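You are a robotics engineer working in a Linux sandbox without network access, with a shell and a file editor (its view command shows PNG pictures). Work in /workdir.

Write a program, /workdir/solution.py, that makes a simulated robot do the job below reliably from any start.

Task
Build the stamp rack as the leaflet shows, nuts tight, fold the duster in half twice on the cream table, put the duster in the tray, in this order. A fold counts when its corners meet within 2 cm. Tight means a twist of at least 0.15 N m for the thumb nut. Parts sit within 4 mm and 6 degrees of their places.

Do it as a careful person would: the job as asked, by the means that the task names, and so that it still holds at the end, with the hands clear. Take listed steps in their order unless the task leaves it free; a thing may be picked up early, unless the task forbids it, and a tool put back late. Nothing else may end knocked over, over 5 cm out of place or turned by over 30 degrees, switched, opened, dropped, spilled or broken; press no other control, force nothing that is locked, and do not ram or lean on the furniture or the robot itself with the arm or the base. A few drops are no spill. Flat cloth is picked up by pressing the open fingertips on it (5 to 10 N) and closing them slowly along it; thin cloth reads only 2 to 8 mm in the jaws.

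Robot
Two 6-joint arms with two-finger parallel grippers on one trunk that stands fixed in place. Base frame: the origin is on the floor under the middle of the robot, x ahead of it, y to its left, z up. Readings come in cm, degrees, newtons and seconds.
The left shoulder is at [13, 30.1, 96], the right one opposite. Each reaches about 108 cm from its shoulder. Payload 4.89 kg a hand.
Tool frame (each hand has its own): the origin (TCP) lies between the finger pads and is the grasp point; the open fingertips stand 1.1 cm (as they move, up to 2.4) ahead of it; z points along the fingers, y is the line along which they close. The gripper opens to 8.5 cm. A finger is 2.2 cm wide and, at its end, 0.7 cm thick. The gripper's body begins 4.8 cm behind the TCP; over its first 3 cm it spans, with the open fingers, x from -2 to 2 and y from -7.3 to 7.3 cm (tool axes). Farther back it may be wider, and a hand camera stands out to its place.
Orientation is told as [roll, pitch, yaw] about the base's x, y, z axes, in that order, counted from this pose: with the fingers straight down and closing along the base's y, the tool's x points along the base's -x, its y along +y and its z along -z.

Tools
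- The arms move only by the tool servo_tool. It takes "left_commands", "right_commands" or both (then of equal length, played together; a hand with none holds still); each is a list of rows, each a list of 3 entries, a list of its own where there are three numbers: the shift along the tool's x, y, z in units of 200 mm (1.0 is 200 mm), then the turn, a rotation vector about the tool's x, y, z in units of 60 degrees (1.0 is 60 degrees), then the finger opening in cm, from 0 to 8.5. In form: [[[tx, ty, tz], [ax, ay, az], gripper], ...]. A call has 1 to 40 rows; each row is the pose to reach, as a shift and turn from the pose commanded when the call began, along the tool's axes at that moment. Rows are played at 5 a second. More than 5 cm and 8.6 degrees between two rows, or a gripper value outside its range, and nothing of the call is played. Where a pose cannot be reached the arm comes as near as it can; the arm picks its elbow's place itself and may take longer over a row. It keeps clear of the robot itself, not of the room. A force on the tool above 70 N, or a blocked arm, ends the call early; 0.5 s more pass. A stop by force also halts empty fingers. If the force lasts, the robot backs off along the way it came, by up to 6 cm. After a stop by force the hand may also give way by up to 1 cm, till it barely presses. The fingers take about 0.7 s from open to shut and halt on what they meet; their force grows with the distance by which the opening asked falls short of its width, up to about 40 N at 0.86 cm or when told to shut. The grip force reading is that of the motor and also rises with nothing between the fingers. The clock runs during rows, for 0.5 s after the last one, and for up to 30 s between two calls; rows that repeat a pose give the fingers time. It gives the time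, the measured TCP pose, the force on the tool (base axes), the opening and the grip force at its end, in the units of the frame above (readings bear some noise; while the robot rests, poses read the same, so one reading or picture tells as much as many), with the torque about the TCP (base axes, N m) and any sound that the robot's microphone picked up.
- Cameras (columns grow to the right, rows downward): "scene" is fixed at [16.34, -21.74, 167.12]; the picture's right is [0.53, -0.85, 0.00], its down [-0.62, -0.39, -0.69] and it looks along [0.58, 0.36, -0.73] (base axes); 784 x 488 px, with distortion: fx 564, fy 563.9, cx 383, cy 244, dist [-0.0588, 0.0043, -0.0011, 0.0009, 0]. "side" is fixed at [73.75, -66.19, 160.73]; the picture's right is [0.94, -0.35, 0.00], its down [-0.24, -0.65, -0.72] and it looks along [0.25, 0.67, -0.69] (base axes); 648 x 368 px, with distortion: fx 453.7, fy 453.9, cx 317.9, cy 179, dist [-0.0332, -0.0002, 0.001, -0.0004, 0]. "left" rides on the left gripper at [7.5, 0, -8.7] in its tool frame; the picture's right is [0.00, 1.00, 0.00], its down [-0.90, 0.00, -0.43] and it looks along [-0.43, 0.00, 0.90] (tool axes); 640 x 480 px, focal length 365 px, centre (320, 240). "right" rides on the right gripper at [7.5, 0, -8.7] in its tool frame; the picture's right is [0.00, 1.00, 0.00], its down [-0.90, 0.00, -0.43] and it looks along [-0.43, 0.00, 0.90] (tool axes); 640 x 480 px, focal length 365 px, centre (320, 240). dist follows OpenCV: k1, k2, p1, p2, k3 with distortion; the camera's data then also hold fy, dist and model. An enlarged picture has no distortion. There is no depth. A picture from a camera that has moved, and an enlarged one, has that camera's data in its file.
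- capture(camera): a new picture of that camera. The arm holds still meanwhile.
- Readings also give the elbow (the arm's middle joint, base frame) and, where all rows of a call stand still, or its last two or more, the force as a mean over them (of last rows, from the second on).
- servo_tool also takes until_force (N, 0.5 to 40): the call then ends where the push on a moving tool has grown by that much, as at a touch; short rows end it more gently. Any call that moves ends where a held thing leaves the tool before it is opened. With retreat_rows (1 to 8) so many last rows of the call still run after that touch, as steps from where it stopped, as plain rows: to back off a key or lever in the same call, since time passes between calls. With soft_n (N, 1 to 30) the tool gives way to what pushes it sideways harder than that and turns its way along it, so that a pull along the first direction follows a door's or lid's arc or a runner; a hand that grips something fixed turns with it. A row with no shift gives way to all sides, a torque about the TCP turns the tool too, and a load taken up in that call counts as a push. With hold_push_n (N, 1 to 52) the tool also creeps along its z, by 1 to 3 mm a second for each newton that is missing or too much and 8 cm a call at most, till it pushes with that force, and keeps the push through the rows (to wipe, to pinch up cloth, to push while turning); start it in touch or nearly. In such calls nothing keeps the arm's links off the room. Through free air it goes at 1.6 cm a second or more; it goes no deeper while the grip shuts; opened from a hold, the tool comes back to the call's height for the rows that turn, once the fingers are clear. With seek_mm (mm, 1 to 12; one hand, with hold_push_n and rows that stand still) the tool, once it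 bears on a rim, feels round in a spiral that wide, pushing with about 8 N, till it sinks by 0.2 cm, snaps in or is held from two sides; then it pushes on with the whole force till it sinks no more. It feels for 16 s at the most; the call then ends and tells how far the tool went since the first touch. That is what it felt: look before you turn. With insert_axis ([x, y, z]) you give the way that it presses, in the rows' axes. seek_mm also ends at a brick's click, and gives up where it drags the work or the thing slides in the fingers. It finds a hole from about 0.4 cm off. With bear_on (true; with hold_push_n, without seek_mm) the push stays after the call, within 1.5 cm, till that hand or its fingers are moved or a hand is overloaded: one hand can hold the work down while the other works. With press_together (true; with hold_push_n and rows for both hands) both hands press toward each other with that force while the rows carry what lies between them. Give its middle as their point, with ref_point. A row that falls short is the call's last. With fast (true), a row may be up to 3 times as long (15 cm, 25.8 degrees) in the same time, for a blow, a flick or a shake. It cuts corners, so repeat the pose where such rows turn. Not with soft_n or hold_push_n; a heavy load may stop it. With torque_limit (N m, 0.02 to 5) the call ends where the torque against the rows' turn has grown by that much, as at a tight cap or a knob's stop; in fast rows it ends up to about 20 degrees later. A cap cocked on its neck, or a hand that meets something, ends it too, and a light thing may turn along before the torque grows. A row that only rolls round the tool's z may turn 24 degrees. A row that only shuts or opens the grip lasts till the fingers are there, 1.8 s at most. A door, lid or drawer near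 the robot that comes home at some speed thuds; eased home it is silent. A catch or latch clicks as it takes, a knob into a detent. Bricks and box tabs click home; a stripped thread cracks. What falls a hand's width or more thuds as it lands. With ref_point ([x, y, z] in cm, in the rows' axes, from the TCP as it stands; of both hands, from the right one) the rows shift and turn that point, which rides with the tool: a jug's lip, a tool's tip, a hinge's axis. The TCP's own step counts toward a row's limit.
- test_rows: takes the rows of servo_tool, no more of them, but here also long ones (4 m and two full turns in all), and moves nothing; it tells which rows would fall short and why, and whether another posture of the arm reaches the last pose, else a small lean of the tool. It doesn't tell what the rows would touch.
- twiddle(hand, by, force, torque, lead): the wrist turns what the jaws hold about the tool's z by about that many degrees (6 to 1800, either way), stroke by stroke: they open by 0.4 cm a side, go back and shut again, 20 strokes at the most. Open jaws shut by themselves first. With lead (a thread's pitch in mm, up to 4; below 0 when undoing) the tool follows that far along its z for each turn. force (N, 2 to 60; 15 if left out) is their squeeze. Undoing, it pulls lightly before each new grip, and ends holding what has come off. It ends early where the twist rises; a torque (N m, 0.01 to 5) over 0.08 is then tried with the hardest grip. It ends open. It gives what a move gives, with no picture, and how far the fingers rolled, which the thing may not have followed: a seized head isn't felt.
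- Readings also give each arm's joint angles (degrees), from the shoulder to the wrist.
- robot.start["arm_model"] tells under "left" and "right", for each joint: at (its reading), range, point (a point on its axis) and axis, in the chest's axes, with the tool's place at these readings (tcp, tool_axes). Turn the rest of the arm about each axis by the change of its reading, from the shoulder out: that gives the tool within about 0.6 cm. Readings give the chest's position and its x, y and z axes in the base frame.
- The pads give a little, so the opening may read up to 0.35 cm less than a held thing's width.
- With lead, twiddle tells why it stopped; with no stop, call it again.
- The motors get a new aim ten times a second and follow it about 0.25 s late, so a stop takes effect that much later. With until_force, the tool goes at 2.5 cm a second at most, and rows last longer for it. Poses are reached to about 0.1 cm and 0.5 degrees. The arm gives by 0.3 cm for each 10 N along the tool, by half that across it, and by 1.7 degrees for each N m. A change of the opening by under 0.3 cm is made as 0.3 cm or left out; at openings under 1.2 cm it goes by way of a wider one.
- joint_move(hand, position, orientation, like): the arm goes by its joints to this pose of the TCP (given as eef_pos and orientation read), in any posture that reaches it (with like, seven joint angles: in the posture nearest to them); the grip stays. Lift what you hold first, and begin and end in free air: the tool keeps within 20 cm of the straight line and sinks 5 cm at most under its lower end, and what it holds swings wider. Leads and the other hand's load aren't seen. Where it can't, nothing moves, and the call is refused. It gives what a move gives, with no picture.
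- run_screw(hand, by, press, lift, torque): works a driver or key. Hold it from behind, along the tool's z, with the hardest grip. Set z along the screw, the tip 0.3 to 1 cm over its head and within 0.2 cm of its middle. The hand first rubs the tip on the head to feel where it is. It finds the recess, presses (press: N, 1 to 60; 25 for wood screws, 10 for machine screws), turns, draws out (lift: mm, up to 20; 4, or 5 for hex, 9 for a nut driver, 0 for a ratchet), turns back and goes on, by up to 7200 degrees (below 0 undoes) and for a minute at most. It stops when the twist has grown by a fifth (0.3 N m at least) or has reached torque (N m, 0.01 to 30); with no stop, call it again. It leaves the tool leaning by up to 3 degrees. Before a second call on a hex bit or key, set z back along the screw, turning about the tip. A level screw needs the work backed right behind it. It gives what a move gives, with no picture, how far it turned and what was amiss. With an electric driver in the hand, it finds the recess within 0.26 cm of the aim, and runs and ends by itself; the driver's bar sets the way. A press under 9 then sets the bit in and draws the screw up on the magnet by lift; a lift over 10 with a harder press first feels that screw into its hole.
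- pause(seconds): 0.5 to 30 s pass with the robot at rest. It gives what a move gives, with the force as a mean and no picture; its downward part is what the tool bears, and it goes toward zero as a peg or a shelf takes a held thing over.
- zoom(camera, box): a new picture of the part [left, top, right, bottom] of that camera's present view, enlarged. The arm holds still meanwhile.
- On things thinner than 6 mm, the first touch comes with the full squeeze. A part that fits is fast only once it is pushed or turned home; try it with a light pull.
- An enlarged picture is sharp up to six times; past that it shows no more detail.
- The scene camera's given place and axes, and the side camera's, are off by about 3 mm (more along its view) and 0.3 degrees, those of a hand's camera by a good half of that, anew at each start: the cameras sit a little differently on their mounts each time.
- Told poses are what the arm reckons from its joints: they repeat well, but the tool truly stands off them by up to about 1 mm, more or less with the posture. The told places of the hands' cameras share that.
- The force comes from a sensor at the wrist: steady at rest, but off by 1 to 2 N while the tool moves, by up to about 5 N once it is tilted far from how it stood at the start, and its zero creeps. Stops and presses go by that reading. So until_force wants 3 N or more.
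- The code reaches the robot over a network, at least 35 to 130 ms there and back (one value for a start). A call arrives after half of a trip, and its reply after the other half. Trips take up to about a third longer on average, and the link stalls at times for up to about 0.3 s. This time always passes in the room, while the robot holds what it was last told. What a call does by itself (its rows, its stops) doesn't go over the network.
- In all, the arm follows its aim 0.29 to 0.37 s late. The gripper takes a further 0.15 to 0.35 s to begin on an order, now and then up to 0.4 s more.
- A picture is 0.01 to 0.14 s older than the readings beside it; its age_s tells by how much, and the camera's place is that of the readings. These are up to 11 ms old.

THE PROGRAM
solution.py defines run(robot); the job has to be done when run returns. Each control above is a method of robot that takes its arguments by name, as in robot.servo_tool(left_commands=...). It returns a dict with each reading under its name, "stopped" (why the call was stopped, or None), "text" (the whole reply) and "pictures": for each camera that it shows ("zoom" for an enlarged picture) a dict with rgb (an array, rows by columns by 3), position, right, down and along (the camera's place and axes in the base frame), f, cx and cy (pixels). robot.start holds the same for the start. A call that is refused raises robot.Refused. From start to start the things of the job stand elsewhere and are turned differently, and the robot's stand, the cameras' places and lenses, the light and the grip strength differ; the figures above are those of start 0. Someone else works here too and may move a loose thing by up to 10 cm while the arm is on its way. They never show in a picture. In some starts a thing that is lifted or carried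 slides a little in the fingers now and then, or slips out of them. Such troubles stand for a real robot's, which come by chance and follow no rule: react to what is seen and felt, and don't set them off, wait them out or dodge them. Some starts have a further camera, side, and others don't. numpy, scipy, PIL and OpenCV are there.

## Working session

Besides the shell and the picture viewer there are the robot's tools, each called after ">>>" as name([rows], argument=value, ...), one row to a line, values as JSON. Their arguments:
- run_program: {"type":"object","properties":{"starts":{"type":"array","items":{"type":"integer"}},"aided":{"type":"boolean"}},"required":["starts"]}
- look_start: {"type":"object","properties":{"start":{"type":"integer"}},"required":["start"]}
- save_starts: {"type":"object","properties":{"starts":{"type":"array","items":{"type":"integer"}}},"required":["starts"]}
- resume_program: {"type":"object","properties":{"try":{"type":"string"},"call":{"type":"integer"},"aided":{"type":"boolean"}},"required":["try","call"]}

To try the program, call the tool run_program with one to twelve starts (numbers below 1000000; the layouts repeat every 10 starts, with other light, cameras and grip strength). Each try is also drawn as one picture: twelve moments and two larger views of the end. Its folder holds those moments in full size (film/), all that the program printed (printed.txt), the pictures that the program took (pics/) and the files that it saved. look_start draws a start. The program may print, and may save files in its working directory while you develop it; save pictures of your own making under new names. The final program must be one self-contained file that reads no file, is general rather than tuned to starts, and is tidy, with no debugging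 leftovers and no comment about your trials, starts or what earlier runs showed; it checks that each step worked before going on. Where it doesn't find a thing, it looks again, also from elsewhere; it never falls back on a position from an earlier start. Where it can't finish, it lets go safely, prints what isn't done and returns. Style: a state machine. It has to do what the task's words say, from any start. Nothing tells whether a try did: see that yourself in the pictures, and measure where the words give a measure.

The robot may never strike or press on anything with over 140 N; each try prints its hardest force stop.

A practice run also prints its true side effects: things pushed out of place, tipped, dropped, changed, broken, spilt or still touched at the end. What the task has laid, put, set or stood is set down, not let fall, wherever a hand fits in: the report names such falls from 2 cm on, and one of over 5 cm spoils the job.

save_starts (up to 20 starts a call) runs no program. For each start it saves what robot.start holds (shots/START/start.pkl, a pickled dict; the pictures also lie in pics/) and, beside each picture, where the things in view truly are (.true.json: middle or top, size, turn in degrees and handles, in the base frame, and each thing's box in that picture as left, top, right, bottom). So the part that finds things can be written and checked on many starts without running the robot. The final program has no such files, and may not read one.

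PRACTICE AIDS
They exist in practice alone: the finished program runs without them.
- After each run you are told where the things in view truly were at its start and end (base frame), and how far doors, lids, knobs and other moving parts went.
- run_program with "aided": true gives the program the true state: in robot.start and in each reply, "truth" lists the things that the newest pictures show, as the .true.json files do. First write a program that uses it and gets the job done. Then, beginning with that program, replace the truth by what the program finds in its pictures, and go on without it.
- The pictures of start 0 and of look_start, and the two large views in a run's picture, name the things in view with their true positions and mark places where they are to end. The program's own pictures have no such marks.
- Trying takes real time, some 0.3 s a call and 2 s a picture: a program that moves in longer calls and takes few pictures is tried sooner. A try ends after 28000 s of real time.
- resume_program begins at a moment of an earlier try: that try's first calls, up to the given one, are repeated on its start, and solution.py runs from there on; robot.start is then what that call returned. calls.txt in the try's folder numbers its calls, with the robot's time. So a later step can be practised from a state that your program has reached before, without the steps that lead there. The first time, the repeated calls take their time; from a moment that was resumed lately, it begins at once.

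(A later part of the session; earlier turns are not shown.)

View /workdir/tmp/a.png

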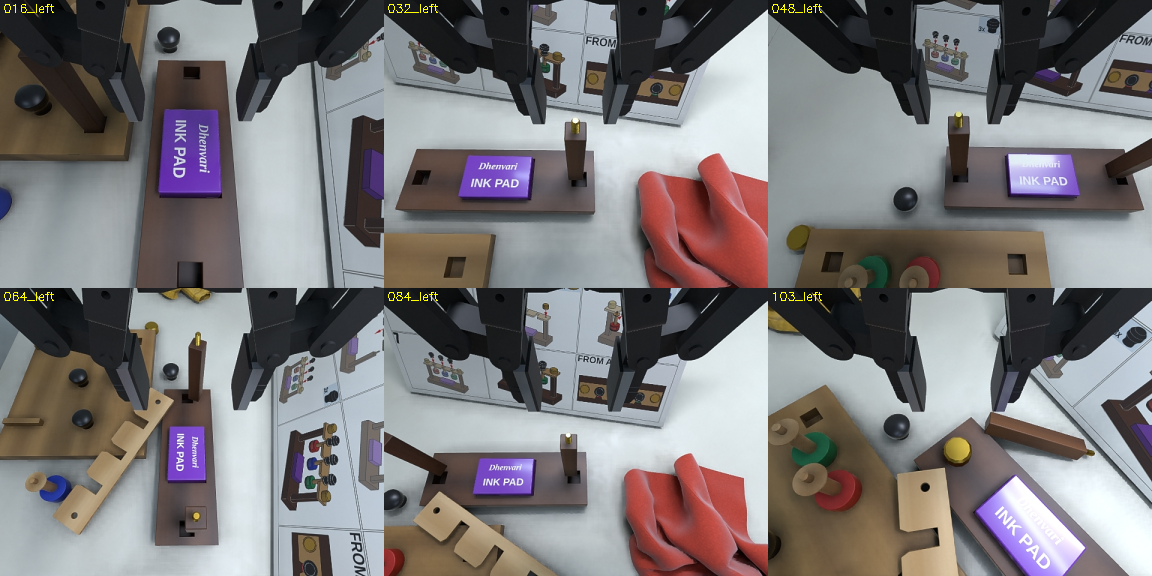

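```bash
cd /workdir && ls && wc -l src/*.py && cat build.py dev.py
```

```text
build.py
core.py
dev.py
exp1.py
lib0.py
mont.py
pics
runs
shots
show_truth.py
solution.py
src
start0
tmp
vis.py
   27 src/00_head.py
  109 src/10_geom.py
  179 src/15_shapes.py
  230 src/20_arm.py
  238 src/30_vision.py
  783 total
import glob,sys
parts=[open(f).read().rstrip('\n') for f in sorted(glob.glob('/workdir/src/*.py'))]
core='\n\n\n'.join(parts)+'\n'
open('/workdir/core.py','w').write(core)
open('/workdir/solution.py','w').write(core+''.join('\n\n'+open(f).read() for f in sys.argv[1:]))
compile(open('/workdir/solution.py').read(),'solution.py','exec')
import sys;sys.path.insert(0,'/workdir')
from core import *
import pickle,time,glob
from vis import hs,vs
np.set_printoptions(suppress=True,precision=2,linewidth=170)
def draw(view,items,others=(),sc=1,crop=None,flip=True,gain=1):
    im=np.clip(view.rgb[...,::-1]*float(gain),0,255).astype(np.uint8);x0=y0=0
    if crop is not None:
        P,size,out=crop;c=view.project(P);h=size*view.scale(np.array(P))/2;sc=out/(2*h);x0,y0=c-h
    else: out=None
    M=np.array([[sc,0,-x0*sc],[0,sc,-y0*sc]],float);im=cv2.warpAffine(im,M,(out,out) if out else (int(640*sc),int(480*sc)),flags=cv2.INTER_CUBIC)
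    for shape,fr in items:
        e=visible_edges(shape,fr,view,[o for o in others if o.pose is not fr],True)
        for p,o in zip(e.pixels,e.outline): cv2.circle(im,tuple(((p-(x0,y0))*sc).round().astype(int).tolist()),0 if sc<=1 else 1,(0,255,0) if o else(0,255,255),-1)
    return np.ascontiguousarray(im[::-1,::-1]) if flip else im
```

```bash
cd /workdir && cat src/00_head.py src/10_geom.py src/15_shapes.py
```

```text
"""Build the stamp rack, fold the duster twice and put it in the tray.

Lengths are in cm, angles in degrees, forces in N. A pose is a 4 x 4 matrix in the base frame.
The job is a state machine (see Job): each state looks, acts, checks, and names the next state.
"""
import itertools
import math
from collections import namedtuple
from functools import cached_property, lru_cache

import cv2
import numpy as np
from scipy.spatial import ConvexHull
from scipy.spatial.transform import Rotation

TABLE = 74.0
X, Y, Z = np.eye(3)
DOWN = np.diag([-1.0, 1.0, -1.0])
WIDE = 8.5


class Setback(Exception):
    """A step did not work; the state may be tried again."""


class Slipped(Setback):
    """The fingers no longer hold what they should."""
# ---------------------------------------------------------------- geometry

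def norm(v):
    return np.linalg.norm(v, axis=-1)


def unit(v):
    v = np.asarray(v, float)
    return v / np.maximum(norm(v), 1e-9)[..., None]


def wrap(angle, period=360.0):
    return (angle + period / 2) % period - period / 2


def bearing(v):
    return math.degrees(math.atan2(v[1], v[0]))


def heading(angle):
    return np.array([math.cos(math.radians(angle)), math.sin(math.radians(angle)), 0.0])


def angle_between(a, b):
    return math.degrees(math.acos(min(1.0, max(-1.0, unit(a) @ unit(b)))))


def cross(a, b):
    return np.array([a[1] * b[2] - a[2] * b[1], a[2] * b[0] - a[0] * b[2], a[0] * b[1] - a[1] * b[0]])


def turn(vector):
    """The rotation matrix of a rotation vector in degrees."""
    return cv2.Rodrigues(np.radians(np.asarray(vector, float)))[0]


def turn_vector(rotation):
    return Rotation.from_matrix(rotation).as_rotvec(degrees=True)


def swing(a, b):
    """The shortest rotation vector that takes direction a to direction b."""
    axis = cross(a, b)
    if norm(axis) < 1e-6:
        axis = cross(a, X if abs(a[0]) < 0.9 else Y)
    return unit(axis) * angle_between(a, b)


def pose(position, rotation=None):
    result = np.eye(4)
    result[:3, 3] = position
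    if rotation is not None:
        result[:3, :3] = rotation
    return result


def level(position, yaw=0.0):
    return pose(position, turn(Z * yaw))


def inverse(frame):
    return pose(-frame[:3, :3].T @ frame[:3, 3], frame[:3, :3].T)


def apply(frame, points):
    return np.asarray(points, float) @ frame[:3, :3].T + frame[:3, 3]


def shifted(frame, by):
    return pose(frame[:3, 3] + by, frame[:3, :3])


def at_height(point, z):
    return np.array([point[0], point[1], z], float)


def hand_pose(position, yaw=0.0, lean=0.0, toward=0.0):
    """Fingers down and turned by yaw, then leant so that they point toward a bearing."""
    return pose(position, turn(heading(toward - 90) * lean) @ turn(Z * yaw) @ DOWN)


def lean_and_yaw(frame):
    """Split a tool's orientation into its lean (a rotation vector) and its yaw."""
    lean = swing(-Z, frame[:3, 2])
    return lean, bearing(-(turn(-lean) @ frame[:3, 0]))


def box_corners(low, high):
    return np.array(list(itertools.product(*zip(low, high))), float)


def rectangle(depth, width, middle=(0.0, 0.0)):
    return np.array([(-1, -1), (1, -1), (1, 1), (-1, 1)]) * (depth / 2, width / 2) + middle


def circle(radius, middle=(0.0, 0.0), count=16):
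    angles = np.arange(count) * 2 * np.pi / count
    return np.c_[np.cos(angles), np.sin(angles)] * radius + middle


def stations(length, pitch):
    """Evenly spread fractions along a length, about one for each pitch."""
    count = max(1, round(length / pitch))
    return (np.arange(count) + 0.5) / count


def segment_distance(points, a, b):
    share = np.clip((points - a) @ (b - a) / max((b - a) @ (b - a), 1e-9), 0, 1)
    return norm(points - a - share[..., None] * (b - a))
# ---------------------------------------------------------------- the kit

class Shape:
    """A rigid body: convex solids for sight lines and clearance, edge samples for fitting.

    The origin is in the middle of its foot; x points away from the rack's front.
    """

    def __init__(self):
        self.solids, self.samples, self.cloud = [], [], []

    def solid(self, vertices, pitch=0.45):
        hull = ConvexHull(vertices)
        self.solids.append(np.unique(hull.equations.round(5), axis=0))
        for a, b, c in vertices[hull.simplices]:
            count = int(max(norm(a - b), norm(b - c), norm(a - c)) / pitch) + 1
            i, j = np.triu_indices(count + 1)
            self.cloud.append(a + np.outer(i / count, b - a) + np.outer(1 - j / count, c - a))
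        return self

    def block(self, outline, low, high):
        return self.solid(np.array([(x, y, z) for x, y in outline for z in (low, high)]))

    def edge(self, a, b, normals, colour, pitch, sharp=True):
        for share in stations(norm(b - a), pitch):
            self.samples.append((a + share * (b - a), unit(b - a), *normals, sharp, colour))

    def walls(self, outline, low, high, colour, pitch):
        """The edges of an upright prism over an anticlockwise outline."""
        ring = np.c_[outline, np.zeros(len(outline))]
        for a, b, c in zip(ring, np.roll(ring, -1, 0), np.roll(ring, -2, 0)):
            out, following = unit(cross(b - a, Z)), unit(cross(c - b, Z))
            self.edge(a + high * Z, b + high * Z, (out, Z), colour, pitch)
            self.edge(a + low * Z, b + low * Z, (out, -Z), colour, pitch)
            bend = cross(out, following)[2]
            if bend > 0:
                self.edge(b + low * Z, b + high * Z, (out, following), colour, pitch, bend > 0.5)
        return self

    def box(self, depth, width, height, colour, pitch):
        outline = rectangle(depth, width)
        return self.block(outline, 0, height).walls(outline, 0, height, colour, pitch)

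    def hole(self, outline, z, face, colour, pitch):
        """The rim of a hole in a flat face."""
        ring = np.c_[outline, np.full(len(outline), z)]
        for a, b in zip(ring, np.roll(ring, -1, 0)):
            self.edge(a, b, (face, face), colour, pitch)
        return self

    def turned(self, profile, colour, count=32):
        """A body of revolution; the profile lists (radius, height) from below."""
        spokes = np.c_[circle(1.0, count=2 * count), np.zeros(2 * count)]
        slopes = [(0.0, -1.0)]
        slopes += [unit([z1 - z0, r0 - r1]) for (r0, z0), (r1, z1) in zip(profile, profile[1:])]
        slopes += [(0.0, 1.0)]
        for (radius, z), below, above in zip(profile, slopes, slopes[1:]):
            bend = below[0] * above[1] - below[1] * above[0]
            for out in spokes[::2 if radius > 0.7 else 4] if bend > 0 else ():
                normals = [s[0] * out + s[1] * Z for s in (below, above)]
                self.samples.append((radius * out + z * Z, cross(Z, out), *normals, bend > 0.6, colour))
        for (r0, z0), (r1, z1), slope in zip(profile, profile[1:], slopes[1:]):
            self.solid(np.r_[spokes[::4] * r0 + z0 * Z, spokes[::4] * r1 + z1 * Z])
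            for k in range(0, 2 * count, 2):
                normals = [slope[0] * spokes[k + side] + slope[1] * Z for side in (-1, 1)]
                self.edge(spokes[k] * r0 + z0 * Z, spokes[k] * r1 + z1 * Z, normals, colour, 0.22, False)
        return self

    def finish(self):
        columns = (np.array(column) for column in zip(*self.samples))
        self.points, self.tangents, self.first, self.second, self.sharp, self.colours = columns
        cloud = np.concatenate(self.cloud)
        self.middle = (cloud.min(0) + cloud.max(0)) / 2
        cloud = cloud[np.argsort(-norm(cloud - self.middle))]
        self.radius = norm(cloud[0] - self.middle)
        self.hull = cloud[ConvexHull(cloud).vertices]
        self.cloud = cloud[np.unique(np.floor(cloud / 0.45 + 0.5), axis=0, return_index=True)[1]]
        return self

    def depth(self, points):
        """How far inside the body each point is (below zero: outside)."""
        return -np.min([(points @ s[:, :3].T + s[:, 3]).max(1) for s in self.solids], axis=0)

    def hides(self, points, eye, grow):
        """Whether the body, grown by a margin, lies between each point and the eye."""
        hidden = np.zeros(len(points), bool)
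        for planes in self.solids:
            start = points @ planes[:, :3].T + planes[:, 3] - grow
            rate = (eye - points) @ planes[:, :3].T
            rate[np.abs(rate) < 1e-9] = 1e-9
            enter = np.where(rate < 0, -start / rate, 0).max(1)
            leave = np.where(rate > 0, -start / rate, 1).min(1)
            hidden |= np.maximum(enter, 0) < np.minimum(leave, 1)
        return hidden


BOARD_TOP = 1.6
BASE_TOP, RECESS_FLOOR, SOCKET_FLOOR, SOCKET_Y = 2.2, 1.6, 0.6, 8.8
POST_TOP, STUD_TOP = 9.8, 11.2
BAR_THICK, BAR_FRONT, BAR_BACK = 0.6, -2.2, 1.8
COLLAR_UNDER, COLLAR_TOP, PEG_TOP = 4.7, 5.0, 5.8
SLOT_Y = {"red": 5.0, "blue": 0.0, "green": -5.0}
STUD_PROFILE = [(0.29, POST_TOP), (0.29, STUD_TOP - 0.12), (0.21, STUD_TOP)]


def bar_shape():
    shape = Shape().block([(0.66, -10.2), (0.66, 10.2), (BAR_BACK, -10.2), (BAR_BACK, 10.2)], 0, BAR_THICK)
    flank = [(BAR_FRONT, 0.96), (BAR_FRONT + 0.6, 0.66), (0.66, 0.66)]
    outline = [(BAR_FRONT, -10.2), (BAR_BACK, -10.2), (BAR_BACK, 10.2), (BAR_FRONT, 10.2)]
    tooth = [(BAR_FRONT, 10.2), (0.66, 10.2)]
    for slot in SLOT_Y.values():
        left, right = ([(x, slot + side * y) for x, y in flank] for side in (1, -1))
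        shape.block(tooth + left, 0, BAR_THICK)
        outline += left + right[::-1]
        tooth = right
    shape.block(tooth + [(BAR_FRONT, -10.2), (0.66, -10.2)], 0, BAR_THICK)
    for side in (1, -1):
        shape.hole(circle(0.375, (0, side * SOCKET_Y)), BAR_THICK, Z, "beech", 1.0)
    return shape.walls(outline, 0, BAR_THICK, "beech", 0.5)


def base_shape():
    shape = Shape().box(7.0, 21.0, BASE_TOP, "walnut", 0.7)
    for side in (1, -1):
        shape.hole(rectangle(1.7, 1.7, (0, side * SOCKET_Y)), BASE_TOP, Z, "walnut", 0.3)
    return shape.hole(rectangle(4.76, 7.36), BASE_TOP, Z, "walnut", 0.7)


def stamp_shape(colour):
    shape = Shape().turned([(1.45, 0.0), (1.45, 0.3)], "walnut")
    shape.turned([(1.6, 0.3), (1.6, 1.72), (1.52, 1.8)], colour)
    shape.turned([(0.55, 1.8), (0.55, COLLAR_UNDER)], "beech")
    shape.turned([(0.92, COLLAR_UNDER), (1.1, 4.88), (1.1, COLLAR_TOP)], "beech")
    return shape.turned([(0.3, COLLAR_TOP), (0.3, PEG_TOP - 0.1), (0.22, PEG_TOP)], "beech")


@lru_cache(maxsize=None)
def shape_of(kind, colour):
    knob = [(0.9, 0.0), (0.8, 0.5), (1.3, 1.2), (1.3, 1.7), (0.8, 2.1), (0.4, 2.2)]
    nut = [(1.13, 0.0), (1.23, 0.1), (1.23, 1.2), (1.03, 1.4)]
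    makers = {
        "board": lambda: Shape().box(20.0, 24.0, BOARD_TOP, colour, 1.0),
        "base": base_shape,
        "pad": lambda: Shape().box(4.6, 7.2, 1.65, colour, 0.35),
        "post": lambda: Shape().box(1.6, 1.6, POST_TOP, colour, 0.3).turned(STUD_PROFILE, "brass"),
        "bar": bar_shape,
        "nut": lambda: Shape().turned(nut, colour).hole(circle(0.36), 0.0, -Z, colour, 1.0),
        "stamp": lambda: stamp_shape(colour),
        "knob": lambda: Shape().turned(knob, colour).hole(circle(0.36), 0.0, -Z, colour, 1.0),
    }
    return makers[kind]().finish()


class Part:
    """One piece of the kit and what is known about it."""

    def __init__(self, kind, colour):
        self.kind, self.colour = kind, colour
        self.name = f"{colour} stamp" if kind == "stamp" else kind
        self.shape = shape_of(kind, colour)
        self.round = kind in ("nut", "stamp", "knob")
        self.pose = None
        self.fitted = False

    @property
    def middle(self):
        return apply(self.pose, self.shape.middle)

    @property
    def tilt(self):
        return angle_between(self.pose[:3, 2], Z)

    @property
    def yaw(self):
        return bearing(self.pose[:3, 0])

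    @property
    def cloud(self):
        return apply(self.pose, self.shape.cloud)
```

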